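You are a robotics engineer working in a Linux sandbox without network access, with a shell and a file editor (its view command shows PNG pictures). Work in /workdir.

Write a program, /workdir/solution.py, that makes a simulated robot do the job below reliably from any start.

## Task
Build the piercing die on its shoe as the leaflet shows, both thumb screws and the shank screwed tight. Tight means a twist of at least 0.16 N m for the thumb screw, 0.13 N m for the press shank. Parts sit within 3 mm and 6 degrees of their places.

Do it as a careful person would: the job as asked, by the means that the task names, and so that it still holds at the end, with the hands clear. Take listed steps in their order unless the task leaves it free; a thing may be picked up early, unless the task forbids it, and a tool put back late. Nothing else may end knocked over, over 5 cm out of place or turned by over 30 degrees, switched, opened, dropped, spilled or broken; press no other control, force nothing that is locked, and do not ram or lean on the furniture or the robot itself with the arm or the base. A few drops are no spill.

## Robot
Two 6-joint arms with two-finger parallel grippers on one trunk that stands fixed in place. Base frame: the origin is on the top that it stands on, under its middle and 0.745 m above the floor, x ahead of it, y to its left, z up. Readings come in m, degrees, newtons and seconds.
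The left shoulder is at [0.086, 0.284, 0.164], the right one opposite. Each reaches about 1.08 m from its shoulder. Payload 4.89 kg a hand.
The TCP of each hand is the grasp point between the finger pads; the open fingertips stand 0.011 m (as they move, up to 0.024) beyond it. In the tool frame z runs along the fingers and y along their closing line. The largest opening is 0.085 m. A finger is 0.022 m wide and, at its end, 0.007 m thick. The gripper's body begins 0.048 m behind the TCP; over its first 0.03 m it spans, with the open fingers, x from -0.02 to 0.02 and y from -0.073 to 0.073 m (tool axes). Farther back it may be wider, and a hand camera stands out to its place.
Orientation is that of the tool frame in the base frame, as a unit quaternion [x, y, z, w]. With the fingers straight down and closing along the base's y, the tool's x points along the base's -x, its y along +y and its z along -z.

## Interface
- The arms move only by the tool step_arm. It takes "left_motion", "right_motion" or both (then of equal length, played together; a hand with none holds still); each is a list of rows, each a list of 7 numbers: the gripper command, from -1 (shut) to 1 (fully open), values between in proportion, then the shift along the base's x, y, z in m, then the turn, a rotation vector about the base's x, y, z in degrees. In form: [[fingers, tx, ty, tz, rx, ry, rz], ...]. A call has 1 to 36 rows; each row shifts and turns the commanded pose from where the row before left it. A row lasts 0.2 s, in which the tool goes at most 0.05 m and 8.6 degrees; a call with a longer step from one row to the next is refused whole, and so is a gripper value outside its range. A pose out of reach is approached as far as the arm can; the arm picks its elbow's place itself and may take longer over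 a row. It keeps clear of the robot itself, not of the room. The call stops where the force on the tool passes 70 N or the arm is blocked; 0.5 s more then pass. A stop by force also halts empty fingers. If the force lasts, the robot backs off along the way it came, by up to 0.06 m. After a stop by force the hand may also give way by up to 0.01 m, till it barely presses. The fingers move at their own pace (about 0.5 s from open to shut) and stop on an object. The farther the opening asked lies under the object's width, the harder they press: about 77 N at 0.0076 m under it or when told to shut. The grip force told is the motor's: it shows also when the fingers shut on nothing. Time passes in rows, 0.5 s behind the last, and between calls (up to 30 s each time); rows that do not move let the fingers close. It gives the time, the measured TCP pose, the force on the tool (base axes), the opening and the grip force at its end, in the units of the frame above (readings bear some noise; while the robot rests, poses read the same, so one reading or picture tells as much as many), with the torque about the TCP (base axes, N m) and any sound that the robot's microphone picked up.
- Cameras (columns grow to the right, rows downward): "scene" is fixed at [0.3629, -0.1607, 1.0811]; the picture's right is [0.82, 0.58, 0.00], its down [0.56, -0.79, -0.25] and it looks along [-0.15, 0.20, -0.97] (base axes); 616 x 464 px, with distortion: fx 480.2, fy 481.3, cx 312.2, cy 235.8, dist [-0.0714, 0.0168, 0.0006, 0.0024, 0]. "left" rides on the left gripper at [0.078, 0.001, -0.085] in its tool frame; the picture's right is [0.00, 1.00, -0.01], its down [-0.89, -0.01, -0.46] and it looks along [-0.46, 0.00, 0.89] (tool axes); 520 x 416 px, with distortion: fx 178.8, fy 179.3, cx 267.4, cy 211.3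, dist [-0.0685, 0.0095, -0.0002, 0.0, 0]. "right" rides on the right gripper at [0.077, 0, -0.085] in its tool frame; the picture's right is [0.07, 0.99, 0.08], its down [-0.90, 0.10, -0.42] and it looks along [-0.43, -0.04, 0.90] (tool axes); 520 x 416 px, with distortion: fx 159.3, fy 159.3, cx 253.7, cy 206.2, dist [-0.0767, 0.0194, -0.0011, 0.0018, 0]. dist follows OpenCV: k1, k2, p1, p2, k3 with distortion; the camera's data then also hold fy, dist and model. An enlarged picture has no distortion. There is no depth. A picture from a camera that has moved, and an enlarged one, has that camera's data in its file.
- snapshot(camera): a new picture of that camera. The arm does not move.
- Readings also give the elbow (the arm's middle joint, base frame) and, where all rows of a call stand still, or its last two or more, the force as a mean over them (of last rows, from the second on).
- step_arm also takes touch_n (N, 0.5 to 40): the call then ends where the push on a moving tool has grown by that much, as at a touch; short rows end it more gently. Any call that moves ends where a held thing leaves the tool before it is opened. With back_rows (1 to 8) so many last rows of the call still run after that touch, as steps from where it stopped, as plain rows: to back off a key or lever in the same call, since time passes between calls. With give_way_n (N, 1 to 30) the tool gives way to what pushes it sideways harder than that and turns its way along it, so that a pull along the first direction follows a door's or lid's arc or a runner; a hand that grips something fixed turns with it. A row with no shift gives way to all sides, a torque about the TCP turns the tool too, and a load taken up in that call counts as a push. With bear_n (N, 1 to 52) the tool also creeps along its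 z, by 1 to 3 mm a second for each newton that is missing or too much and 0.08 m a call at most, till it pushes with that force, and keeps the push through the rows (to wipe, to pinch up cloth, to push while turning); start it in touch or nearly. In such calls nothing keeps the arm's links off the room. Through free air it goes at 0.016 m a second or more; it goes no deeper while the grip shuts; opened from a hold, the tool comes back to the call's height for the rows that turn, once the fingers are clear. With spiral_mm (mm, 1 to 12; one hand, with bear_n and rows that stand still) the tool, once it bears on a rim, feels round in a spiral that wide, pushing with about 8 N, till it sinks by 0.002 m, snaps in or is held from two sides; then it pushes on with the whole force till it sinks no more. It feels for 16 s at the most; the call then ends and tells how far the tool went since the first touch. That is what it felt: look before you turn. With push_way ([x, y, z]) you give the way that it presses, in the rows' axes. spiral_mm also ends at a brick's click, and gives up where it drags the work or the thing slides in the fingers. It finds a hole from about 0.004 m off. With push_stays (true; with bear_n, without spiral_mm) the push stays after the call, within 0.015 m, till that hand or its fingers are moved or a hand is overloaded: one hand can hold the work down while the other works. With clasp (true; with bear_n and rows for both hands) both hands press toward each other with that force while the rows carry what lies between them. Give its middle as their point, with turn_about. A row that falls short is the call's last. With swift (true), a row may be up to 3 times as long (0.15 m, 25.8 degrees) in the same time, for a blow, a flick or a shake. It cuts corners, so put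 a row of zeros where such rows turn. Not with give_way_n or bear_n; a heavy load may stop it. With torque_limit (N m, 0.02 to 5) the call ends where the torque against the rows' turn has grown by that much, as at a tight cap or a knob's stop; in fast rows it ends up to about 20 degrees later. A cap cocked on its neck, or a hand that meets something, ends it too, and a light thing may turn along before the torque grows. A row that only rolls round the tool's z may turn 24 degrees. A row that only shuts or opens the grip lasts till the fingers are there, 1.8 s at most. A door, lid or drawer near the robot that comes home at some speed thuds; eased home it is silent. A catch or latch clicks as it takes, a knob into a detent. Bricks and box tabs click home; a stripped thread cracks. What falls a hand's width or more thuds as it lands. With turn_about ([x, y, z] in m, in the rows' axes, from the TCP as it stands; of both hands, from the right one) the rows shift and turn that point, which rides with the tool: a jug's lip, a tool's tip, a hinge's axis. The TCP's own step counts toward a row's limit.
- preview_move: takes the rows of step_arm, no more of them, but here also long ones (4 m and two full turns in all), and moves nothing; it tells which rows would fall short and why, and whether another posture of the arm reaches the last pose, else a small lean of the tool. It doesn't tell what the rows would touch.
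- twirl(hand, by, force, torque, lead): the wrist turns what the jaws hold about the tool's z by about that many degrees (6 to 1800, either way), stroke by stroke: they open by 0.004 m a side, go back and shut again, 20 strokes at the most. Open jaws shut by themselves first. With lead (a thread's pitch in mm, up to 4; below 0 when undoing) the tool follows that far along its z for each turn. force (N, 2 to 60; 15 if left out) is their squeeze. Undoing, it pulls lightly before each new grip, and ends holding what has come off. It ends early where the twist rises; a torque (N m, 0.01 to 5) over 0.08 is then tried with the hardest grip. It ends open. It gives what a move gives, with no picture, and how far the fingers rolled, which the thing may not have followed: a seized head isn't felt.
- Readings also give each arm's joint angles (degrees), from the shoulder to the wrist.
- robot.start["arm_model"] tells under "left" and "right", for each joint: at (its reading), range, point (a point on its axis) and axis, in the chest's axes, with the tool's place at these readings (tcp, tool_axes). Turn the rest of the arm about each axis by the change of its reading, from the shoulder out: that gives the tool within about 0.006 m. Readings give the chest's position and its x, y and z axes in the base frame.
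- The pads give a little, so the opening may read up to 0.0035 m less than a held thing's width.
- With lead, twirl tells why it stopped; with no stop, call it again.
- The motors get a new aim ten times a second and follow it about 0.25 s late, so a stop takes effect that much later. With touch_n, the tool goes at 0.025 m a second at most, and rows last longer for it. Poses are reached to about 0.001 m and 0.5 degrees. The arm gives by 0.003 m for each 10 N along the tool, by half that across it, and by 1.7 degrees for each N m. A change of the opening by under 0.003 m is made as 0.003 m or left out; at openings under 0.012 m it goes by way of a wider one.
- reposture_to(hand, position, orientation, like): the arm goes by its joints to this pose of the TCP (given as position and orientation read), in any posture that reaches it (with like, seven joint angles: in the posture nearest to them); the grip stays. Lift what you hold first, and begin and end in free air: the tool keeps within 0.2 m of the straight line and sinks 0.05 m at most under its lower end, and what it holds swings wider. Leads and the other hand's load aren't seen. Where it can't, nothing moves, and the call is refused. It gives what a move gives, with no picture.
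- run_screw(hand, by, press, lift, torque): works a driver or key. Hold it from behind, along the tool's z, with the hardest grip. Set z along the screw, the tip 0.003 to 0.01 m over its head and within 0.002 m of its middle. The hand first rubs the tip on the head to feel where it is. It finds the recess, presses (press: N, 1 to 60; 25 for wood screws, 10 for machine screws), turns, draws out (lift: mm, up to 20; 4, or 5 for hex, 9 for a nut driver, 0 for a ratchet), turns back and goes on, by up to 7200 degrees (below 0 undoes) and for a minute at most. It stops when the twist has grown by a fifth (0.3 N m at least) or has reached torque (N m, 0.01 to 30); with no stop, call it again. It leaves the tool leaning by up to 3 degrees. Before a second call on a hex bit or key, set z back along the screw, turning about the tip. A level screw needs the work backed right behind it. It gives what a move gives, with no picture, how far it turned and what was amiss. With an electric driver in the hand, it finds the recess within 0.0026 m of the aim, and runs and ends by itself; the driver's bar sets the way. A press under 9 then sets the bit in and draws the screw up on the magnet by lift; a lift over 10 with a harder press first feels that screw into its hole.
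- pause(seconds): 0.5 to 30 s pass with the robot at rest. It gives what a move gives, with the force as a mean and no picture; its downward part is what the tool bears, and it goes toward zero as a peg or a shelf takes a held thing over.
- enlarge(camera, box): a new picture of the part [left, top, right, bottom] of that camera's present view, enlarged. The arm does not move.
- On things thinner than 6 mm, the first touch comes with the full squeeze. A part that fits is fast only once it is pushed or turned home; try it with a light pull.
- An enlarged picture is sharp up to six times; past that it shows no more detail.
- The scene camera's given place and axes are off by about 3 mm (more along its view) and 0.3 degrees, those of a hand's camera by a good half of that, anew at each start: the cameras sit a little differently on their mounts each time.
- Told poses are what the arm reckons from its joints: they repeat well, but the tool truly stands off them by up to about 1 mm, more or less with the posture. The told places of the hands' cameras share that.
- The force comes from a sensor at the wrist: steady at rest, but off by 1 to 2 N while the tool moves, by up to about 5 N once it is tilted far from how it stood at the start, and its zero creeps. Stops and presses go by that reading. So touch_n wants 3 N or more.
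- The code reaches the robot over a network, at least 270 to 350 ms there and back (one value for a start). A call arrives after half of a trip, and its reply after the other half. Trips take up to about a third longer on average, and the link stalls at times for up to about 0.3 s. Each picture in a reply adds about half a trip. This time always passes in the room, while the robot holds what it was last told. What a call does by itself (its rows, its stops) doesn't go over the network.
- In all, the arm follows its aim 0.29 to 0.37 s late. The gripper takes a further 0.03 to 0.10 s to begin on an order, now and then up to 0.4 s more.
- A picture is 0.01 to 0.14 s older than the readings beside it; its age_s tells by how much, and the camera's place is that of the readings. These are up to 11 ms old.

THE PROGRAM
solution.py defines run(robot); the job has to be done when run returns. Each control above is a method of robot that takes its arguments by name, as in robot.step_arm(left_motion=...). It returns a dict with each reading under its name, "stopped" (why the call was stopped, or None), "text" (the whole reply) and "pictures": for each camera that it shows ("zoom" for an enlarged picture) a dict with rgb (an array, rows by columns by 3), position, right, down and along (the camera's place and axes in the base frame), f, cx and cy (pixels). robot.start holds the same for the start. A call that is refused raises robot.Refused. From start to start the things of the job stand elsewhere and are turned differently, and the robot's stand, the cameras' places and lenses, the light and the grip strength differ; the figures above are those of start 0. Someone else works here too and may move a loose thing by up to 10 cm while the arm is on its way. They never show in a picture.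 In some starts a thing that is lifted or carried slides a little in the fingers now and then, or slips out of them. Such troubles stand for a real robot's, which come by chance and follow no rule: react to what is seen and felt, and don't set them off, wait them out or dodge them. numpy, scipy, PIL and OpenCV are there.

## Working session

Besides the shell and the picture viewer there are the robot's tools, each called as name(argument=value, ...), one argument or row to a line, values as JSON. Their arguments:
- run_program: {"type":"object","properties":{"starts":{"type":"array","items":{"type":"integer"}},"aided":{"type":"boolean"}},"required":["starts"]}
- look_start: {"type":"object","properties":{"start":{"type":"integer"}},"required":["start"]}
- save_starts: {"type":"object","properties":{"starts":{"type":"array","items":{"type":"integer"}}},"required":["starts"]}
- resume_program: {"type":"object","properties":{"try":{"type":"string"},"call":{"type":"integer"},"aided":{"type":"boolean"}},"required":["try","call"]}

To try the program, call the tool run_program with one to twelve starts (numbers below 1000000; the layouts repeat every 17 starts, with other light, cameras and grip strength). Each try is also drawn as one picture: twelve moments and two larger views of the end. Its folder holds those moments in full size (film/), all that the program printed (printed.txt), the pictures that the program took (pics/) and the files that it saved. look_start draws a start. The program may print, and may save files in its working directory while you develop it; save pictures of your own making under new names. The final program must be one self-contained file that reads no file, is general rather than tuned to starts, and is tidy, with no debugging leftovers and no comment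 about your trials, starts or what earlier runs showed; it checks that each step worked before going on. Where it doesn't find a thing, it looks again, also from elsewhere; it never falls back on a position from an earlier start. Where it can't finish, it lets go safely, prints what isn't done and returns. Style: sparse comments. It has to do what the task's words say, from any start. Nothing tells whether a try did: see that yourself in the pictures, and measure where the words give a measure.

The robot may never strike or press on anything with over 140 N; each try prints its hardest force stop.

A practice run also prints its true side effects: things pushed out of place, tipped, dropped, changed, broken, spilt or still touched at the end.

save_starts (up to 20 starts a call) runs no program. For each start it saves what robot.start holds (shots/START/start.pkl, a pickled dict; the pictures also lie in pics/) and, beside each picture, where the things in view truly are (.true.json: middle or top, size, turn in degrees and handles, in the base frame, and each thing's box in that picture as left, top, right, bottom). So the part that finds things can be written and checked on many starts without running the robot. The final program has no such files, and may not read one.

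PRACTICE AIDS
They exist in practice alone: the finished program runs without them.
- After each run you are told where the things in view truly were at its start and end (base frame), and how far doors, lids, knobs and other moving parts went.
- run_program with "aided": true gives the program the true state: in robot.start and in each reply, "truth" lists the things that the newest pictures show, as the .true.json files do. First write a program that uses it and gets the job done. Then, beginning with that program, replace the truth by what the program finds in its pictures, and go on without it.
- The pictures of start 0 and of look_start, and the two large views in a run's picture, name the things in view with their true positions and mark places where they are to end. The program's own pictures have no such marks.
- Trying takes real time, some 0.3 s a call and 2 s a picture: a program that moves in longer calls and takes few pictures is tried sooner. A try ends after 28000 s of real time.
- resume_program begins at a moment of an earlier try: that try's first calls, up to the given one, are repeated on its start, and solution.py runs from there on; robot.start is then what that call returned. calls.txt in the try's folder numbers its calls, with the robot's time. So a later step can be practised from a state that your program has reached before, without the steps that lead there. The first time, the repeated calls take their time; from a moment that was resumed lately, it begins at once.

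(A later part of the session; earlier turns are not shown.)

```bash
cd /workdir && cat dev/src/d_arm.py dev/src/e_move.py
```

```text
# ---------------------------------------------------------------- arms

BASES = {"right": np.array([0.06, -0.42]), "left": np.array([0.06, 0.42])}
SHOULDER_Z, UPPER_ARM, FOREARM, WRIST, SIDE_OFFSET, HAND = 0.164, 0.427, 0.392, 0.1, 0.134, 0.242
DOWN = np.diag([-1.0, 1.0, -1.0])
WIDEST = 0.085
SQUEEZE = 0.009  # the opening asked lies this far under a part's width


def tip_reach(opening):
    """How far the fingertips stand beyond the TCP."""
    return 0.024 - 0.053 * (1 - np.sqrt(1 - (opening / 0.114 - 0.087) ** 2))


def hand_boxes(opening):
    """Fingers, body and (last) camera as boxes (low, high) in the tool frame."""
    tip, y = tip_reach(opening), opening / 2
    fingers = [((-0.011, y, tip - 0.012), (0.011, y + 0.008, tip)),
               ((-0.011, y, tip - 0.038), (0.011, y + 0.014, tip - 0.012)),
               ((-0.02, y + 0.004, -0.048), (0.02, y + 0.034, tip - 0.038))]
    mirrored = [((a[0], -b[1], a[2]), (b[0], -a[1], b[2])) for a, b in fingers]
    body = [((-0.02, -0.073, -0.08), (0.02, 0.073, -0.048)), ((-0.04, -0.045, -0.2), (0.04, 0.045, -0.07))]
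    return np.array(fingers + mirrored + body + [((0.04, -0.025, -0.13), (0.105, 0.025, -0.068))])


def box_corners(box):
    return np.array([[box[i][0], box[j][1], box[k][2]] for i in (0, 1) for j in (0, 1) for k in (0, 1)])


def tool_axes(pose):
    """A pose is [x, y, z, yaw, pitch]: fingers down, turned by yaw, then pitched about the closing line."""
    return turn(pose[3]) @ DOWN @ pitched(pose[4])


def hand_gap(pose, opening, points, load=None):
    """The least distance from the hand and the box of its load to the points; below 0 where they lie inside."""
    local = (points[np.linalg.norm(points[:, :2] - pose[:2], axis=1) < 0.17] - pose[:3]) @ tool_axes(pose)
    if not len(local):
        return 0.1
    boxes = hand_boxes(opening) if load is None else np.vstack([hand_boxes(opening), [load]])
    outside = np.maximum(boxes[:, 0] - local[:, None], local[:, None] - boxes[:, 1])
    return float((np.linalg.norm(np.maximum(outside, 0), axis=2) + np.minimum(outside.max(2), 0)).min())


def lowest(pose, boxes):
    return pose[2] + (boxes * tool_axes(pose)[2]).min(1).sum(1).min()


def side_gap(pose, opening, points):
    """The hand's distance from those points that reach up to it."""
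    return hand_gap(pose, opening, points[points[:, 2] > lowest(pose, hand_boxes(opening)) - 0.0005])


class Arm:
    def __init__(self, robot, name, readings):
        self.robot, self.name, self.readings = robot, name, readings
        self.base = BASES[name]
        self.side = 1 if name == "right" else -1
        self.asked = WIDEST
        self.held = None  # in the tool frame
        self.fix = np.zeros(6)
        self.tare = np.zeros(3)
        self.lens = robot.start["pictures"][name]
        self.eye = (self.lens["position"] - self.position) @ self.axes
        self.eye_axes = np.array([self.lens[k] for k in ("right", "down", "along")]) @ self.axes

    def reading(self, what):
        return np.array(self.readings[f"{self.name}_{what}"], float)

    @property
    def position(self):
        return self.reading("position")

    @property
    def axes(self):
        return Rotation.from_quat(self.reading("orientation")).as_matrix()

    @property
    def tool(self):
        return Thing(None, self.position, self.axes)

    @property
    def opening(self):
        return float(self.reading("opening"))

    @property
    def pose(self):
        joints, axes = self.reading("joint angles"), self.axes
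        rough = self.side * (joints[0] - joints[6])
        yaw = rough + wrap(np.degrees(np.arctan2(-axes[0, 1], axes[1, 1])) - rough)
        return np.r_[self.position, yaw, np.degrees(np.arcsin(axes[2, 0]))]

    def call(self, control, **arguments):
        reply = getattr(self.robot, control)(**arguments)
        self.readings.update({k: v for k, v in reply.items() if k.startswith(("left_", "right_"))})
        if self.held and self.opening < self.asked + SQUEEZE - 0.0045:
            name, self.held = self.held.kind.name, None
            raise Slipped(f"the {name} slipped out of the fingers")
        return reply

    # Polar poses are [bearing, distance, z, yaw, pitch] about the arm's base; bearings grow toward the other arm.
    def polar(self, pose):
        x, y = pose[:2] - self.base
        return np.r_[np.degrees(np.arctan2(self.side * y, x)), np.hypot(x, y), pose[2:]]

    def cartesian(self, polar):
        a = np.radians(polar[0])
        return np.r_[self.base + polar[1] * np.array([np.cos(a), self.side * np.sin(a)]), polar[2:]]

    def facing(self, swing, reach, z):
        """The pose with the first joint at `swing` and the last one centred."""
        bearing = swing + np.degrees(np.arctan2(SIDE_OFFSET, reach))
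        return self.cartesian([bearing, np.hypot(reach, SIDE_OFFSET), z, self.side * swing, 0])

    def posture(self, pose):
        """The wrist's reach, points along the upper arm and points along the wrist's links; None if out of reach."""
        along = tool_axes(pose)[:, 2]
        centre = pose[:3] - HAND * along
        bearing, distance, z = self.polar(centre)
        if distance <= SIDE_OFFSET:
            return None
        swing = bearing - np.degrees(np.arcsin(SIDE_OFFSET / distance))
        ahead, aside, _ = (turn(self.side * swing) * [1, self.side, 1]).T
        reach = np.sqrt(distance**2 - SIDE_OFFSET**2)
        wrist = np.array([reach, z - SHOULDER_Z]) - WRIST * unit(np.array([-along[2], along @ ahead]))
        span = np.linalg.norm(wrist)
        if not 0.12 < span < UPPER_ARM + FOREARM - 0.004:
            return None
        lean = np.arctan2(*wrist) - np.arccos((UPPER_ARM**2 + span**2 - FOREARM**2) / (2 * UPPER_ARM * span))
        shoulder = np.r_[self.base, SHOULDER_Z] + 0.14 * aside
        upper = UPPER_ARM * (np.sin(lean) * ahead + np.cos(lean) * UP)
        forearm_end = np.r_[self.base, SHOULDER_Z + wrist[1]] + wrist[0] * ahead
        joints = np.array([centre + 0.1 * along, centre, forearm_end + SIDE_OFFSET * aside, forearm_end])
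        return reach, np.linspace(shoulder, shoulder + upper, 9), np.vstack(np.linspace(joints[:-1], joints[1:], 3)[1:])

    def trace(self, waypoints):
        """Poses a row apart along arcs about the base."""
        poses = []
        for a, b in zip(waypoints, waypoints[1:]):
            a, b = self.polar(a), self.polar(b)
            d = np.abs(b - a)
            length = np.linalg.norm([np.radians(d[0]) * max(a[1], b[1]), d[1], d[2]])
            count = int(np.ceil(max(length / (0.02 if self.held else 0.04), d[0] / 8, np.hypot(d[3], d[4]) / 8) - 0.01))
            poses += [self.cartesian(a + (b - a) * (i + 1) / count) for i in range(count)]
        return poses or [waypoints[-1]]

    def row(self, shift=(0, 0, 0), spin=(0, 0, 0)):
        return [float(v) for v in (2 * np.clip(self.asked / WIDEST, 0, 1) - 1, *shift, *spin)]

    def rows(self, poses, split=True):
        rows, position, axes = [], self.position, self.axes
        for pose in poses:
            shift = pose[:3] - position
            spin = Rotation.from_matrix(tool_axes(pose) @ axes.T).as_rotvec(degrees=True)
            count = int(max(np.linalg.norm(shift) / 0.048, np.linalg.norm(spin) / 8.5)) + 1 if split else 1
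            rows += [self.row(shift / count, spin / count)] * count
            position, axes = pose[:3], tool_axes(pose)
        return rows

    def play(self, rows, **options):
        """Runs the rows; returns why they were stopped, or None."""
        for i in range(0, len(rows), 36):
            stopped = self.call("step_arm", **{f"{self.name}_motion": rows[i:i + 36]}, **options)["stopped"]
            if stopped:
                return stopped
        return None

    def can_follow(self, poses):
        chosen = np.unique(np.linspace(0, len(poses) - 1, 36).round().astype(int))
        rows = self.rows([poses[i] for i in chosen], split=False)
        return "fall short" not in self.robot.preview_move(**{f"{self.name}_motion": rows})["text"]

    def follow(self, poses):
        stopped = self.play(self.rows(poses) + [self.row()])
        if stopped or np.linalg.norm(self.position - poses[-1][:3]) > 0.005:
            raise Trouble(f"the {self.name} arm did not arrive ({stopped or 'it fell short'})")

    def settle(self, pose, point=(0, 0, 0.03)):
        """Trims the pose until this point of the tool frame stands where it should."""
        for _ in range(6):
            spin = Rotation.from_matrix(tool_axes(pose) @ self.axes.T).as_rotvec(degrees=True)
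            miss = pose[:3] - self.position + (tool_axes(pose) - self.axes) @ point
            if np.linalg.norm(miss) > 0.003 or np.abs(spin).max() > 0.5:
                self.follow(self.trace([self.pose, pose]))
            elif np.linalg.norm(miss * [1, 1, 0.4]) > 0.0005:
                self.play([self.row(0.7 * miss), self.row()])
            else:
                break
        self.tare = self.reading("force")

    def slide(self, rise, pace=0.005, **options):
        count = int(abs(rise) / pace) + 1
        return self.play([self.row(UP * rise / count)] * count, **options)

    def back_off(self, height):
        """Rises straight to this height, also where the arm has been bent by a push."""
        for _ in range(3):
            if height - self.position[2] > 0.0015:
                self.slide(height - self.position[2], 0.012)

    def bear(self, force, rows=6, **options):
        """Pushes down, and yields to what pushes the tool sideways."""
        aside = np.clip((self.reading("force") - self.tare) * [0.00015, 0.00015, 0], -0.002, 0.002) * (not options)
        self.play([self.row(aside / 2)] * 2 + [self.row()] * rows, bear_n=force, push_way=[0, 0, -1], **options)

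    def jaws(self, opening):
        self.asked, self.held = opening, None
        self.play([self.row()] * 2)

    def grip(self, width):
        """Shuts on a part; returns whether the fingers found its width."""
        self.jaws(width - SQUEEZE)
        return -0.004 < self.opening - width < 0.0015

    def look(self, points):
        """An enlarged picture of these points from the hand's camera."""
        lens, axes = self.lens, self.axes
        local = ((points - self.position) @ axes - self.eye) @ self.eye_axes.T
        local = np.column_stack([np.clip(local[:, :2] / np.maximum(local[:, 2:], 0.01), -1.5, 1.5), np.ones(len(local))])
        matrix = np.array([[lens["f"], 0, lens["cx"]], [0, lens.get("fy", lens["f"]), lens["cy"]], [0, 0, 1]])
        pixels = cv2.projectPoints(local, np.zeros(3), np.zeros(3), matrix, np.array(lens.get("dist", np.zeros(5)), float))[0][:, 0]
        size = np.array(lens["rgb"].shape[1::-1])
        low, high = np.clip(pixels.min(0), 0, size), np.clip(pixels.max(0), 0, size)
        half = size * np.clip(((high - low) / size).max(), 0.2, 1) / 2
        middle = np.clip((low + high) / 2, half, size - half)
        box = [int(round(v)) for v in (*(middle - half), *(middle + half))]
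        picture = self.robot.enlarge(camera=self.name, box=box)["pictures"]["zoom"]
        boxes = hand_boxes(self.opening)[:-1] + [[-0.0007], [0.0007]]
        hulls = [self.position + np.maximum(box_corners(b), [-1, -1, -0.085]) @ axes.T for b in boxes]
        return View(picture, self.fix, hulls)


def around(point, radius):
    return circle(point[0], point[1], radius, point[2], 12)[:, :3]


# ---------------------------------------------------------------- getting about

WALL_BEHIND_SHOE = 0.394  # as far back as an elbow's axis may go
FLASK = np.array([-0.55, 0.39])  # in the shoe's frame
LEAFLET_BOARD = np.array([(x, 0.27 + 0.4 * z, z) for x in np.arange(-0.25, 0.26, 0.02) for z in np.arange(0.04, 0.3, 0.02)])
POST_BEARING = 76  # beyond this bearing the camera post is in the way


def column(centre, radius, top):
    return np.vstack([circle(*centre, radius, z, 36)[:, :3] for z in np.arange(0, top, 0.02)])


ROBOT_BODY = np.vstack([column((0, 0), 0.056, 0.11), column((0, 0), 0.03, 0.5)] + [column(b, 0.068, 0.24) for b in BASES.values()])


class Mover:
    """Moves one arm at a time over the bench while the other stands folded upright."""

    def __init__(self, robot, bench):
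        readings = dict(robot.start)
        self.arms = [Arm(robot, name, readings) for name in ("right", "left")]
        self.bench = bench
        self.folded = {}

    @property
    def working(self):
        return min(self.arms, key=lambda arm: arm in self.folded)

    def other(self, arm):
        return self.arms[arm is self.arms[0]]

    def obstacles(self, without=None):
        return np.vstack([self.bench.skin(t) for t in self.bench.things() if t is not without] + [np.zeros((0, 3))])

    def fixtures(self):
        return np.vstack([ROBOT_BODY, self.bench.shoe.at(LEAFLET_BOARD)]) if self.bench.shoe else ROBOT_BODY

    def sweep_is_clear(self, arm, start, end):
        """Whether the low shoulder housing passes the tall parts between these angles of the first joint."""
        points = self.obstacles()
        for point in points[points[:, 2] > 0.094]:
            bearing, distance, _ = arm.polar(point)
            if distance < 0.215 and min(start, end) + 68 < bearing < max(start, end) + 112:
                return False
        return True

    def wrist_room(self, arm, pose):
        """The wrist comes down among the parts only where the hand is pitched far."""
        posture = abs(pose[4]) > 25 and arm.posture(pose)
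        return cdist(posture[2], np.vstack([self.obstacles(), self.fixtures()])).min() - 0.066 if posture else 1

    def arm_is_clear(self, arm, pose, spare=0.004):
        posture, shoe = arm.posture(pose), self.bench.shoe
        if posture is None or min(posture[0] - 0.201, self.wrist_room(arm, pose)) < spare:
            return False
        upper = posture[1]
        if shoe is None:
            return upper[-1, 0] > -0.13
        local = shoe.local(upper)
        flask = np.linalg.norm(local[upper[:, 2] < 0.36, :2] - FLASK, axis=1).min() - 0.121
        return min(WALL_BEHIND_SHOE - local[-1, 1], flask) > spare

    def way_for(self, arm, xy):
        """The best angle of the other arm's first joint for work at xy, and the room that it leaves."""
        idle = self.other(arm)
        now = self.folded.get(idle, 20)
        options = [(swing, np.linalg.norm(idle.cartesian([swing + 90, 0.14]) - xy))
                   for swing in (now, 45, -160) if swing == now or self.sweep_is_clear(idle, now, swing)]
        return max(options, key=lambda option: min(option[1], 0.26))

    def fold(self, arm):
        if arm not in self.folded:
            self.travel(arm, arm.facing(20, 0.42, max(arm.position[2], 0.3)))
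            arm.follow(arm.trace([arm.pose, arm.facing(20, 0.38, 0.58), arm.facing(20, 0.16, 0.7)]))
            self.folded[arm] = 20

    def swing(self, arm, angle):
        if self.folded[arm] != angle:
            arm.follow(arm.trace([arm.pose, arm.facing(angle, 0.16, 0.7)]))
            self.folded[arm] = angle

    def bring_in(self, arm, xy):
        """Makes this arm the working one, with room at xy."""
        idle = self.other(arm)
        self.fold(idle)
        angle = self.way_for(arm, xy)[0]
        if angle != self.folded[idle] and np.linalg.norm(arm.position[:2] - idle.base) < 0.45:
            self.travel(arm, arm.facing(25, 0.42, 0.23))
        self.swing(idle, angle)
        if arm in self.folded:
            self.swing(arm, 20)
            arm.follow(arm.trace([arm.pose, arm.facing(20, 0.38, 0.58), arm.facing(25, 0.42, 0.3)]))
            del self.folded[arm]

    def routes(self, arm, start, goal):
        """Ways to the goal that rise, cross above the parts and around the post, and sink."""
        def gates(pose):
            bearing, distance = arm.polar(pose)[:2]
            if bearing < POST_BEARING + 3:
                return [pose]
            options = (0.33, 0.29, 0.38) if distance < 0.42 else (distance + 0.03, distance + 0.09, distance - 0.04)
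            return [pose] + [arm.cartesian([POST_BEARING, d, *pose[2:]]) for d in options]

        def gap(poses, z, points):
            return min(hand_gap(np.r_[p[:2], z, p[3:]], opening, points, load) for p in poses)

        def passes(poses, z):
            return gap(poses, z, points) > 0.015 and all(self.wrist_room(arm, np.r_[p[:2], z, p[3:]]) > 0 for p in poses)

        bench, load, hang = self.bench, None, 0.025
        if arm.held:
            skin = bench.skin(arm.held)
            load, hang = (skin.min(0), skin.max(0)), -min((skin @ tool_axes(pose)[2]).min() for pose in (start, goal))
        opening, points, fixtures = max(arm.asked, arm.opening), self.obstacles(), self.fixtures()
        low = min(start[2], goal[2])
        margin = min(0.02, gap([start, goal], low, fixtures) - 0.002)
        if bench.shoe:
            low = max(low, bench.level + SPRING.height * bench.mm + 0.012 + hang)
        turning_room = [tuple(np.r_[0.24, 0, pose[2:]] for pose in (start, goal))]
        for first, last in [(a, b) for a in gates(start) for b in gates(goal)] + turning_room:
            flat = [start] + arm.trace([start, first, last, goal])
            z = next((z for z in np.arange(low, 0.36, 0.01) if passes(flat, z)), max(low, 0.36))
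            across = [np.r_[p[:2], max(p[2], z), p[3:]] for p in (start, first, last, goal)]
            poses = arm.trace([start] + across + [goal])
            if gap(flat, z, fixtures) > margin and all(self.arm_is_clear(arm, p, 0) for p in poses):
                yield poses

    def travel(self, arm, goal):
        if not self.try_travel(arm, goal):
            raise Trouble(f"the {arm.name} arm has no clear way")

    def try_travel(self, arm, goal, *onward):
        """Goes to the goal if there is a way to it and on to the further poses."""
        for poses in self.routes(arm, arm.pose, goal):
            if len(poses) + len(onward) < 3 or arm.can_follow(poses + list(onward)):
                arm.follow(poses)
                return True
        return False

    def try_visit(self, arm, opening, goal, *onward):
        """The same with an empty hand, changing arms where need be."""
        if self.way_for(arm, goal[:2])[1] < 0.19 or not self.arm_is_clear(arm, goal):
            return False
        self.bring_in(arm, goal[:2])
        if opening > arm.opening + 0.003 and hand_gap(arm.pose, opening, self.obstacles()) < 0.008:
            arm.back_off(arm.position[2] + 0.08)
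        arm.asked = opening
        return self.try_travel(arm, goal, *onward)

    def yaws(self, arm, xy, given=None):
        """Tool yaws within the wrist's range at xy: any, or those along a given line."""
        bearing, distance, _ = arm.polar(np.r_[xy, 0])
        centre = arm.side * (bearing - np.degrees(np.arcsin(min(SIDE_OFFSET / distance, 1))))
        if given is None:
            return centre + np.arange(-150, 151, 10.0), centre
        offsets = wrap(given + np.array([0, 180]) - centre)
        return centre + offsets[np.abs(offsets) < 168], centre
```

```bash
cd /workdir && cat dev/slip.py dev/build.py dev/hook_job.txt dev/hook_keep.txt; cat dev/rec.py dev/lg.py; ls runs | tail -30
```

```text
_ins=Job.insert; _done=set(); _rng=[]
def _insert(self,arm,seat,target):
    if not _rng: _rng.append(np.random.default_rng(int(self.bench.mm*1e9)))
    rng=_rng[0]; follow=Arm.follow
    def dropping(arm,poses):
        rows=arm.rows(poses); k=int(len(rows)*rng.uniform(0.25,1)); arm.held=None; arm.asked=arm.opening+0.012
        arm.play(rows[:k]+[[arm.row()[0]]+r[1:] for r in rows[k:k+2]]+[arm.row()]*3); _R.log('DROP',seat.kind.name); raise Slipped(seat.kind.name.split()[-1])
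    if seat.top and seat not in _done and rng.random()<{BUTTON:.1,PIN:.1,PILLAR:.2,SCREW:.5,SHANK:.8}.get(seat.kind,0.3): Arm.follow=dropping
    _done.add(seat)
    try: return _ins(self,arm,seat,target)
    finally: Arm.follow=follow
Job.insert=_insert
Job.turn_in=lambda s,seat,d: None
Job.tighten=lambda s,seat: s.tight.add(seat)
Job.centre_deck=lambda s: None
_print=print
def print(*a,**k):
    if 'file' in k or not str(a[0]).startswith('Trying'): _print(*a,**k)
    else: _R.log('PRINT',*a)
_iu=Bench.is_upside_down; _faked=set()
def _upside(self,view,thing):
    r=_iu(self,view,thing)
    if thing.kind in (PUNCH_PLATE,TOP_PLATE) and thing.kind not in _faked:
        _faked.add(thing.kind); r=r or _rng[0].random()<0.25
    if r: _R.log('UPSIDE',thing.kind.name)
    return r
Bench.is_upside_down=_upside
import sys, glob
s=''.join(open(f).read() for f in sorted(glob.glob('/workdir/dev/src/*.py')))
open('/workdir/dev/main.py','w').write(s)
if 'final' not in sys.argv:
    h=open('/workdir/dev/hooks.py').read()
    h=h.replace('HOOK_JOB',repr(open('/workdir/dev/hook_job.txt').read().split())).replace('HOOK_KEEP',repr(open('/workdir/dev/hook_keep.txt').read().split()))
    s+=h
    for extra in sys.argv[1:]: s+='\n'+open(extra).read()
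open('/workdir/solution.py','w').write(s)
compile(s,'solution.py','exec')
find_shoe feel_shoe calibrate survey look_over hover_over pick close_on insert touch_top view_deck turn_in tighten fit_part centre_deck clear_up take_stock look_for look_in_seat search_again set_down drag_out
update find_near find_held notice find_built pin_down find_fallen find_again
import sys,re,glob
# recovery summary
for d in [d for p in sys.argv[1:] for d in sorted(glob.glob('/workdir/runs/%s*'%p))]:
    print('==',d[-12:]); n=0; on=False; o=''
    for l in open(d+'/log.txt'):
        m=re.match(r'  #(\d+) ',l)
        if m: n=int(m[1]); continue
        if l.startswith('DROP') or (l.startswith('! ') and 'slipped' in l and not on): on=True; o+='#%d %s:'%(n,l.strip()[5:].replace('TROUBLE','').replace('out of the fingers',''))
        elif l.startswith('! fit_part') and len(l.split())>4 and 'slipped' not in l: on=True; o+=' #%d !%s'%(n,l[19:45].strip())
        elif not on: 
            if l.startswith('END'): print(l.strip())
            if l.startswith('< close_on False') or l.startswith('< find_again None'): print('#%d'%n,l.strip())
            continue
        elif l.startswith(('> look_for','> look_in_seat','> search_again','> set_down','> drag_out')): o+=' '+l.split()[1]
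        elif l.startswith('< pin_down'):
            m=re.search(r'\[(.*?)\] yaw(\S+) up\[(.*?)\] (F\S+)>',l); o+=' PIN'+('None' if not m else '(%s z%s %s)'%(','.join('%.0f'%v for v in eval(m[1])),eval(m[3])[2],m[4]))
        elif l.startswith('< find_again None'): o+=' notseen'
        elif l.startswith('> close_on'): o+=' #%d grip(p%s)'%(n,re.search(r'(\S+) *\] \[real',l)[1])
        elif l.startswith('< close_on False'): o+='FAIL'
        elif l.startswith('< insert'): print(o,'#%d left'%n,l.split()[-1]); o=''; on=False
        elif l.startswith('END'): print(o,l.strip())
import sys,re
# usage: lg.py run from to  (call numbers) ; compact view
f=open(f'/workdir/runs/{sys.argv[1]}/log.txt'); a,b=int(sys.argv[2]),int(sys.argv[3]); n=0
for l in f:
    m=re.match(r'  #(\d+) ',l)
    if m: n=int(m.group(1))
    if a<=n<=b and 'preview_move' not in l or (a<=n<=b and 'short' in l):
        l=l.strip().replace(', ',',').replace('step_arm ','').replace("the force on the tool changed by as much as was asked","TOUCH").replace("'",'')
        l=re.sub(r' w\[-?0\.\d,-?0\.\d,-?0\.\d\]','',l); l=re.sub(r'; the command.*','',l); l=re.sub(r' \[real \d+\]','',l)
        if 'T' not in sys.argv[4:]: l=re.sub(r' T\[.*?\]','',l)
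        l=l.replace(' up[0.0,0.0,1.0]','')
        if l.startswith(('> look','< look','> find_near')): continue
        print(l[:330])
020_start122
020_start123
020_start125
020_start126
020_start127
020_start128
020_start129
020_start130
020_start132
020_start134
021_start140
021_start141
021_start142
021_start143
021_start144
021_start145
022_start151
022_start152
022_start153
022_start154
022_start155
022_start156
023_start157
023_start158
023_start159
023_start160
023_start161
023_start162
023_start163
023_start164
```

```bash
cd /workdir && python3 dev/build.py dev/slip.py && wc -l solution.py
```

```text
1920 solution.py
```

run_program(
  starts=[160,161,162,163,164,165],
  aided=true,
)

```text
start 160: the program ran to its end; ended at 1618 s after 736 calls; force stops 0; side effects: none; picture: runs/024_start160/film.png
truly, at the start (base frame, m): guide pillar middle [0.255, -0.289, 0.049], turned -94.0 degrees; die button middle [0.262, -0.075, 0.002], turned 116.0 degrees; spacer ring middle [0.317, -0.028, -0.001], turned 84.0 degrees; die spring middle [0.142, 0.166, 0.009], turned 111.0 degrees; piercing punch middle [0.235, 0.24, 0.027], turned 90.0 degrees; guide pillar middle [0.248, -0.231, 0.049], turned 95.0 degrees; die button middle [0.291, 0.035, 0.002], turned 61.0 degrees; spacer ring middle [0.281, -0.008, -0.001], turned 101.0 degrees; piercing punch middle [0.284, 0.243, 0.027], turned -76.0 degrees; gauge pin middle [0.242, -0.173, 0.011], turned 0.0 degrees; gauge pin middle [0.297, -0.225, 0.011], turned 81.0 degrees; gauge pin middle [0.29, -0.167, 0.011], turned -134.0 degrees; stripper plate middle [0.062, -0.144, 0.014], turned -85.0 degrees; punch plate middle [-0.02, -0.156, 0.015], turned -88.0 degrees; top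 plate middle [0.047, 0.161, -0.003], turned 136.0 degrees; thumb screw middle [0.281, 0.302, 0.016], turned -158.0 degrees
truly, at the end (base frame, m): guide pillar middle [0.146, 0.051, 0.049], turned -90.0 degrees; die spring middle [0.159, -0.081, 0.066], turned 103.0 degrees; guide pillar middle [0.158, -0.082, 0.049], turned 87.0 degrees; die spring middle [0.147, 0.052, 0.066], turned 27.0 degrees; gauge pin middle [0.184, 0.031, 0.024], turned -43.0 degrees; gauge pin middle [0.192, -0.053, 0.024], turned 99.0 degrees; stripper plate middle [0.152, -0.015, 0.043], turned -85.0 degrees; punch plate middle [0.154, -0.015, 0.089], turned -85.0 degrees; top plate middle [0.154, -0.016, 0.101], turned 96.0 degrees; thumb screw middle [0.158, -0.06, 0.113], turned -82.0 degrees; thumb screw middle [0.15, 0.029, 0.113], turned -170.0 degrees; press shank middle [0.154, -0.016, 0.131], turned -120.0 degrees
The die is built and screwed tight.

start 161: the program ran to its end; ended at 1653 s after 657 calls; force stops 0; side effects: none; picture: runs/024_start161/film.png
truly, at the start (base frame, m): guide pillar middle [0.241, -0.289, 0.05], turned 128.0 degrees; die button middle [0.309, -0.023, 0.006], turned 112.0 degrees; spacer ring middle [0.26, 0.08, 0.003], turned 66.0 degrees; die spring middle [0.09, 0.182, 0.012], turned 127.0 degrees; piercing punch middle [0.221, 0.246, 0.029], turned 99.0 degrees; guide pillar middle [0.238, -0.233, 0.05], turned -25.0 degrees; die button middle [0.305, -0.087, 0.006], turned 109.0 degrees; spacer ring middle [0.214, 0.137, 0.003], turned 81.0 degrees; die spring middle [0.015, 0.252, 0.012], turned 105.0 degrees; piercing punch middle [0.268, 0.247, 0.029], turned -92.0 degrees; gauge pin middle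 [0.235, -0.177, 0.014], turned -6.0 degrees; gauge pin middle [0.285, -0.231, 0.014], turned -142.0 degrees; gauge pin middle [0.281, -0.175, 0.014], turned -75.0 degrees; stripper plate middle [0.063, -0.256, 0.019], turned -46.0 degrees; punch plate middle [0.123, -0.195, 0.02], turned -43.0 degrees; top plate middle [-0.07, 0.239, 0.001], turned 49.0 degrees
truly, at the end (base frame, m): guide pillar middle [0.128, 0.079, 0.05], turned 137.0 degrees; die button middle [0.132, 0.04, 0.024], turned -19.0 degrees; spacer ring middle [0.14, -0.047, 0.033], turned 118.0 degrees; die spring middle [0.128, 0.079, 0.066], turned 137.0 degrees; piercing punch middle [0.221, 0.246, 0.029], turned 99.0 degrees; guide pillar middle [0.14, -0.047, 0.05], turned 131.0 degrees; piercing punch middle [0.226, -0.011, 0.0], turned -48.0 degrees; gauge pin middle [0.098, 0.013, 0.026], turned -94.0 degrees; gauge pin middle [0.173, -0.02, 0.026], turned -41.0 degrees; gauge pin middle [0.165, 0.06, 0.026], turned -110.0 degrees; stripper plate middle [0.134, 0.016, 0.045], turned -84.0 degrees; punch plate middle [0.135, 0.014, 0.089], turned -84.0 degrees; thumb screw middle [0.219, 0.302, 0.018], turned -165.0 degrees; thumb screw middle [0.266, 0.303, 0.018], turned 149.0 degrees; press shank middle [0.241, 0.358, 0.031], turned -165.0 degrees; plate rest middle [0.093, -0.221, 0.005], turned 144.0 degrees
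Stopped: the right arm has no clear way.
Not done: 2 x piercing punch, 1 x top plate, 2 x thumb screw, 1 x press shank.

start 162: the program ran to its end; ended at 3266 s after 1518 calls; force stops 0; side effects: ds shank on the floor; picture: runs/024_start162/film.png
truly, at the start (base frame, m): guide pillar middle [0.214, -0.4, 0.053], turned -8.0 degrees; die button middle [0.344, 0.006, 0.009], turned 64.0 degrees; spacer ring middle [0.29, -0.04, 0.006], turned 107.0 degrees; die spring middle [0.142, 0.128, 0.015], turned 47.0 degrees; piercing punch middle [0.305, 0.195, 0.032], turned -72.0 degrees; guide pillar middle [0.216, -0.344, 0.053], turned 136.0 degrees; die button middle [0.349, 0.049, 0.009], turned 119.0 degrees; spacer ring middle [0.349, -0.075, 0.006], turned 85.0 degrees; die spring middle [0.194, 0.267, 0.015], turned 108.0 degrees; piercing punch middle [0.351, 0.195, 0.032], turned -161.0 degrees; gauge pin middle [0.219, -0.289, 0.017], turned -33.0 degrees; gauge pin middle [0.263, -0.346, 0.017], turned 141.0 degrees; gauge pin middle [0.265, -0.291, 0.017], turned 157.0 degrees; stripper plate middle [0.059, -0.227, 0.02], turned 103.0 degrees; punch plate middle [0.135, -0.173, 0.021], turned -45.0 degrees; top plate middle [0.102, 0.241, 0.004], turned 89.0 degrees
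truly, at the end (base frame, m): guide pillar middle [0.2, 0.043, 0.053], turned -97.0 degrees; die button middle [0.2, 0.003, 0.027], turned 27.0 degrees; spacer ring middle [0.2, 0.043, 0.035], turned 66.0 degrees; die spring middle [0.201, -0.083, 0.069], turned 35.0 degrees; piercing punch middle [0.2, 0.003, 0.076], turned 79.0 degrees; guide pillar middle [0.2, -0.083, 0.053], turned -176.0 degrees; die button middle [0.2, -0.043, 0.027], turned 98.0 degrees; spacer ring middle [0.2, -0.083, 0.035], turned 128.0 degrees; piercing punch middle [0.2, -0.043, 0.076], turned 159.0 degrees; gauge pin middle [0.165, -0.02, 0.029], turned -6.0 degrees; gauge pin middle [0.235, -0.059, 0.029], turned -126.0 degrees; gauge pin middle [0.235, 0.02, 0.029], turned 123.0 degrees; stripper plate middle [0.2, -0.02, 0.047], turned 90.0 degrees; punch plate middle [0.2, -0.02, 0.091], turned -90.0 degrees; top plate middle [0.2, -0.02, 0.102], turned 91.0 degrees; thumb screw middle [0.2, -0.063, 0.112], turned 24.0 degrees
Stopped: no press shank was found.
Not done: 1 x press shank.

start 163: the program ran to its end; ended at 968 s after 512 calls; force stops 0; side effects: ds pillar0 was dropped, not set down; picture: runs/024_start163/film.png
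truly, at the start (base frame, m): guide pillar middle [0.243, -0.262, 0.054], turned 163.0 degrees; die button middle [0.293, 0.204, 0.009], turned 81.0 degrees; spacer ring middle [0.243, 0.157, 0.007], turned 63.0 degrees; die spring middle [0.051, 0.16, 0.016], turned 64.0 degrees; piercing punch middle [0.249, 0.336, 0.033], turned -109.0 degrees; guide pillar middle [0.231, -0.208, 0.054], turned 128.0 degrees; die button middle [0.302, 0.118, 0.009], turned 75.0 degrees; spacer ring middle [0.256, 0.064, 0.007], turned 85.0 degrees; die spring middle [0.241, 0.249, 0.016], turned 60.0 degrees; piercing punch middle [0.293, 0.351, 0.033], turned 19.0 degrees; gauge pin middle [0.22, -0.154, 0.018], turned -106.0 degrees; gauge pin middle [0.277, -0.199, 0.018], turned 83.0 degrees; gauge pin middle [0.265, -0.144, 0.018], turned 68.0 degrees; stripper plate middle [0.053, -0.204, 0.021], turned 107.0 degrees; punch plate middle [0.114, -0.186, 0.022], turned 109.0 degrees; top plate middle [0.057, 0.27, 0.005], turned 142.0 degrees
truly, at the end (base frame, m): guide pillar middle [0.15, 0.053, 0.054], turned 158.0 degrees; die button middle [0.144, 0.139, 0.028], turned 96.0 degrees; spacer ring middle [0.243, 0.157, 0.007], turned 63.0 degrees; die spring middle [0.051, 0.16, 0.016], turned 64.0 degrees; piercing punch middle [0.249, 0.336, 0.033], turned -109.0 degrees; guide pillar middle [0.231, -0.208, 0.054], turned 128.0 degrees; die button middle [0.147, 0.093, 0.028], turned 87.0 degrees; spacer ring middle [0.256, 0.064, 0.007], turned 85.0 degrees; die spring middle [0.241, 0.249, 0.016], turned 60.0 degrees; piercing punch middle [0.293, 0.351, 0.033], turned 19.0 degrees; gauge pin middle [0.178, 0.158, 0.03], turned 26.0 degrees; gauge pin middle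 [0.183, 0.078, 0.03], turned -146.0 degrees; gauge pin middle [0.11, 0.114, 0.03], turned 48.0 degrees; stripper plate middle [0.053, -0.204, 0.021], turned 107.0 degrees; punch plate middle [0.114, -0.186, 0.022], turned 109.0 degrees; top plate middle [0.057, 0.27, 0.005], turned 142.0 degrees
Stopped: the left arm has no clear way.
Not done: 2 x guide pillar, 2 x spacer ring, 1 x stripper plate, 2 x die spring, 1 x punch plate, 2 x piercing punch, 1 x top plate, 2 x thumb screw, 1 x press shank.

start 164: the program ran to its end; ended at 1715 s after 820 calls; force stops 0; side effects: none; picture: runs/024_start164/film.png
truly, at the start (base frame, m): guide pillar middle [0.206, -0.287, 0.058], turned -138.0 degrees; die button middle [0.324, -0.057, 0.011], turned 90.0 degrees; spacer ring middle [0.279, -0.018, 0.009], turned 93.0 degrees; die spring middle [0.18, 0.17, 0.018], turned 106.0 degrees; piercing punch middle [0.245, 0.196, 0.035], turned 149.0 degrees; guide pillar middle [0.195, -0.23, 0.058], turned 157.0 degrees; die button middle [0.072, 0.298, 0.011], turned 145.0 degrees; spacer ring middle [0.33, 0.145, 0.009], turned 88.0 degrees; die spring middle [0.332, -0.001, 0.018], turned 98.0 degrees; piercing punch middle [0.291, 0.211, 0.035], turned 161.0 degrees; gauge pin middle [0.184, -0.174, 0.02], turned 178.0 degrees; gauge pin middle [0.242, -0.221, 0.02], turned -34.0 degrees; gauge pin middle [0.231, -0.164, 0.02], turned 68.0 degrees; stripper plate middle [0.024, -0.156, 0.025], turned -77.0 degrees; punch plate middle [0.097, -0.143, 0.026], turned 102.0 degrees; top plate middle [0.043, 0.217, 0.007], turned 90.0 degrees
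truly, at the end (base frame, m): guide pillar middle [0.155, 0.088, 0.058], turned -130.0 degrees; die button middle [0.164, -0.002, 0.031], turned 78.0 degrees; guide pillar middle [0.169, -0.042, 0.058], turned 159.0 degrees; spacer ring middle [0.169, -0.043, 0.039], turned 21.0 degrees; die spring middle [0.169, -0.042, 0.074], turned 80.0 degrees; gauge pin middle [0.193, 0.068, 0.032], turned -4.0 degrees; gauge pin middle [0.202, -0.015, 0.033], turned 43.0 degrees; stripper plate middle [0.162, 0.023, 0.052], turned -84.0 degrees; punch plate middle [0.162, 0.024, 0.097], turned 96.0 degrees; top plate middle [0.163, 0.023, 0.109], turned -84.0 degrees; thumb screw middle [0.167, -0.02, 0.12], turned 76.0 degrees; thumb screw middle [0.157, 0.068, 0.12], turned 50.0 degrees; press shank middle [0.163, 0.023, 0.139], turned -134.0 degrees
The die is built and screwed tight.

start 165: the program ran to its end; ended at 2210 s after 1046 calls; force stops 0; side effects: ds shank on the floor; picture: runs/024_start165/film.png
truly, at the start (base frame, m): guide pillar middle [0.26, -0.288, 0.052], turned 155.0 degrees; die button middle [0.311, -0.079, 0.007], turned 90.0 degrees; spacer ring middle [0.206, 0.258, 0.004], turned 106.0 degrees; die spring middle [0.083, 0.188, 0.013], turned 98.0 degrees; piercing punch middle [0.3, 0.188, 0.03], turned 15.0 degrees; guide pillar middle [0.269, -0.232, 0.052], turned -173.0 degrees; die button middle [0.258, 0.087, 0.007], turned 59.0 degrees; spacer ring middle [0.303, 0.012, 0.004], turned 90.0 degrees; die spring middle [0.344, -0.038, 0.013], turned 100.0 degrees; piercing punch middle [0.347, 0.18, 0.03], turned -11.0 degrees; gauge pin middle [0.278, -0.177, 0.015], turned 1.0 degrees; gauge pin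 middle [0.316, -0.24, 0.015], turned -134.0 degrees; gauge pin middle [0.325, -0.184, 0.015], turned 151.0 degrees; stripper plate middle [0.104, -0.218, 0.019], turned -99.0 degrees; punch plate middle [0.022, -0.223, 0.02], turned -112.0 degrees; top plate middle [0.021, 0.173, 0.002], turned 85.0 degrees
truly, at the end (base frame, m): guide pillar middle [0.176, 0.057, 0.052], turned 162.0 degrees; guide pillar middle [0.162, -0.07, 0.052], turned -175.0 degrees; die spring middle [0.162, -0.07, 0.068], turned 82.0 degrees; piercing punch middle [0.166, -0.031, 0.075], turned -130.0 degrees; gauge pin middle [0.2, -0.05, 0.027], turned -42.0 degrees; gauge pin middle [0.209, 0.031, 0.027], turned -114.0 degrees; stripper plate middle [0.168, -0.007, 0.046], turned -97.0 degrees; punch plate middle [0.169, -0.007, 0.09], turned -96.0 degrees; top plate middle [0.169, -0.008, 0.102], turned 85.0 degrees; thumb screw middle [0.165, -0.051, 0.112], turned -112.0 degrees; thumb screw middle [-0.068, 0.368, 0.014], turned 143.0 degrees; press shank middle [-0.33, -0.383, -0.733], turned -39.0 degrees; die leaflet middle [-0.178, 0.108, 0.125], turned 85.0 degrees
Stopped: the left arm has no clear way.
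Not done: 1 x press shank.
```

```bash
cd /workdir && python3 dev/rec.py 024 | cut -c1-420
```

```text
== 024_start160
#173 gauge pin: look_for PIN(268,-185,41 z1.0 F0.70) #196 grip(p0.) #209 left 0.001007
#293 stripper plate: look_for PIN(90,-72,30 z0.99 F0.79) drag_out #320 !no hand can get at the str look_for PIN(82,-78,30 z0.99 F0.78) drag_out #347 !no hand can get at the str look_for PIN(80,-80,29 z0.99 F0.78) #370 grip(p0.) #389 left 0.003704
#462 piercing punch: look_for PIN(274,56,-2 z0.04 F0.54) #487 grip(p45.) #498 left 0.01008
 #511 !the piercing punch does no #519 grip(p0.) #540 left 0.003034
 #549 !the piercing punch does no #557 grip(p0.) #569 left 0.003846
 #578 !no hand can get at the pie look_for PIN(51,-89,18 z0.26 F0.60) #604 grip(p0.) set_down PIN(308,122,-2 z0.04 F0.61) #627 grip(p45.) #639 left 0.01273
END real 1754 sim 1618
== 024_start161
#114 die button: look_for PIN(167,23,46 z1.0 F0.77) #137 grip(p0.) #153 left 0.007531
#235 guide pillar: look_for PIN(146,-180,2 z0.0 F0.81) #257 grip(p40.) #276 left -0.0006285
 #283 !the guide pillar does not notseen look_for PIN(159,-191,1 z0.0 F0.81) #312 grip(p20.) set_down PIN(322,-66,1 z0.0 F0.75) #339 grip(p45.) #350 left 5.677e-05
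#470 die spring: look_for #483 grip(p0.) #496 left 1.943e-05
#531 piercing punch: look_for PIN(288,144,2 z0.04 F0.74) #565 grip(p45.) look_for PIN(287,147,1 z0.02 F0.76) #598 grip(p45.) #650 !the piercing punch does no set_down look_for #653 !the right arm has no clear look_for #654 !the right arm has no clear look_for #655 !the right arm has no clear END real 2266 sim 1653
== 024_start162
#83 < find_again None
#218 guide pillar: look_for PIN(346,-203,8 z0.03 F0.70) #240 grip(p45.) #258 left 0.000114
#349 die spring: look_for #362 grip(p0.) #373 left -0.0003773
#443 piercing punch: look_for PIN(293,53,4 z0.03 F0.63) #468 grip(p45.) #480 left 0.01058
#568 press shank: look_for PINNone look_in_seat search_again look_for look_for PINNone look_for PIN(-90,209,18 z0.05 F0.34) #708 !no hand can get at the pre look_for PINNone look_in_seat search_again look_for PIN(-91,209,15 z-0.03 F0.39) look_for PINNone look_for look_for PINNone PINNone look_for #888 !no press shank was found look_for PINNone look_in_seat search_again look_for PINNone look_for PINNone look_for look_
== 024_start163
#228 guide pillar: look_for PINNone look_in_seat look_in_seat search_again look_for look_for PIN(-130,223,10 z0.02 F0.48) #505 !the left arm has no clear look_for #507 !the left arm has no clear look_for #508 !the left arm has no clear look_for #509 !the left arm has no clear look_for #510 !the left arm has no clear END real 859 sim 968
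== 024_start164
#179 gauge pin: look_for PIN(170,-140,8 z0.06 F0.60) #202 grip(p0.) set_down PIN(338,-108,6 z-0.09 F0.64) #223 grip(p45.) #237 left 0.007239
#271 guide pillar: look_for PIN(190,-199,123 z1.0 F0.57) #293 grip(p0.) #310 left 0.0005504
#366 k  the spacer ring slipped : look_for #380 grip(p0.)#387 spacer ring: look_for #401 grip(p0.) #413 left 0.0044
#583 top plate: look_for #600 grip(p0.) set_down #617 grip(p45.) set_down #630 grip(p-45.) set_down #648 grip(p0.) #661 left -0.0008031
#674 thumb screw: look_for PIN(259,84,14 z0.32 F0.63) #699 grip(p40.) #710 left 0.003767
#739 press shank: look_for PIN(210,223,33 z-0.0 F0.57) #768 grip(p30.) set_down look_for PIN(282,84,12 z0.05 F0.43) #800 grip(p45.) #816 left 0.007028
END real 1608 sim 1715
== 024_start165
#146 k  the gauge pin slipped : look_for #160 grip(p0.) look_for #181 grip(p0.) #192 left -0.0003942
#303 ert  the spacer ring slipped : look_for #316 grip(p0.) #333 left 0.002951
#349 stripper plate: look_for #363 grip(p0.) look_for PIN(67,-49,20 z0.97 F0.71) #393 grip(p0.) #446 !the stripper plate does no set_down #457 grip(p0.) #468 left 0.003976
#566 ert  the piercing punch slipped : look_for PIN(362,230,23 z0.1 F0.40) #597 grip(p0.) set_down PIN(343,-3,3 z0.05 F0.78) #619 grip(p45.) #630 left 0.01255
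#746 press shank: look_for PINNone look_in_seat search_again look_for look_for look_for PIN(-58,290,12 z0.02 F0.42) notseen look_for PIN(-164,212,15 z-0.04 F0.38) #949 !no hand can get at the pre look_for #1041 !the left arm has no clear look_for #1042 !the left arm has no clear look_for #1043 !the left arm has no clear look_for #1044 !the left arm has no clear END real 2220 sim 2210
```

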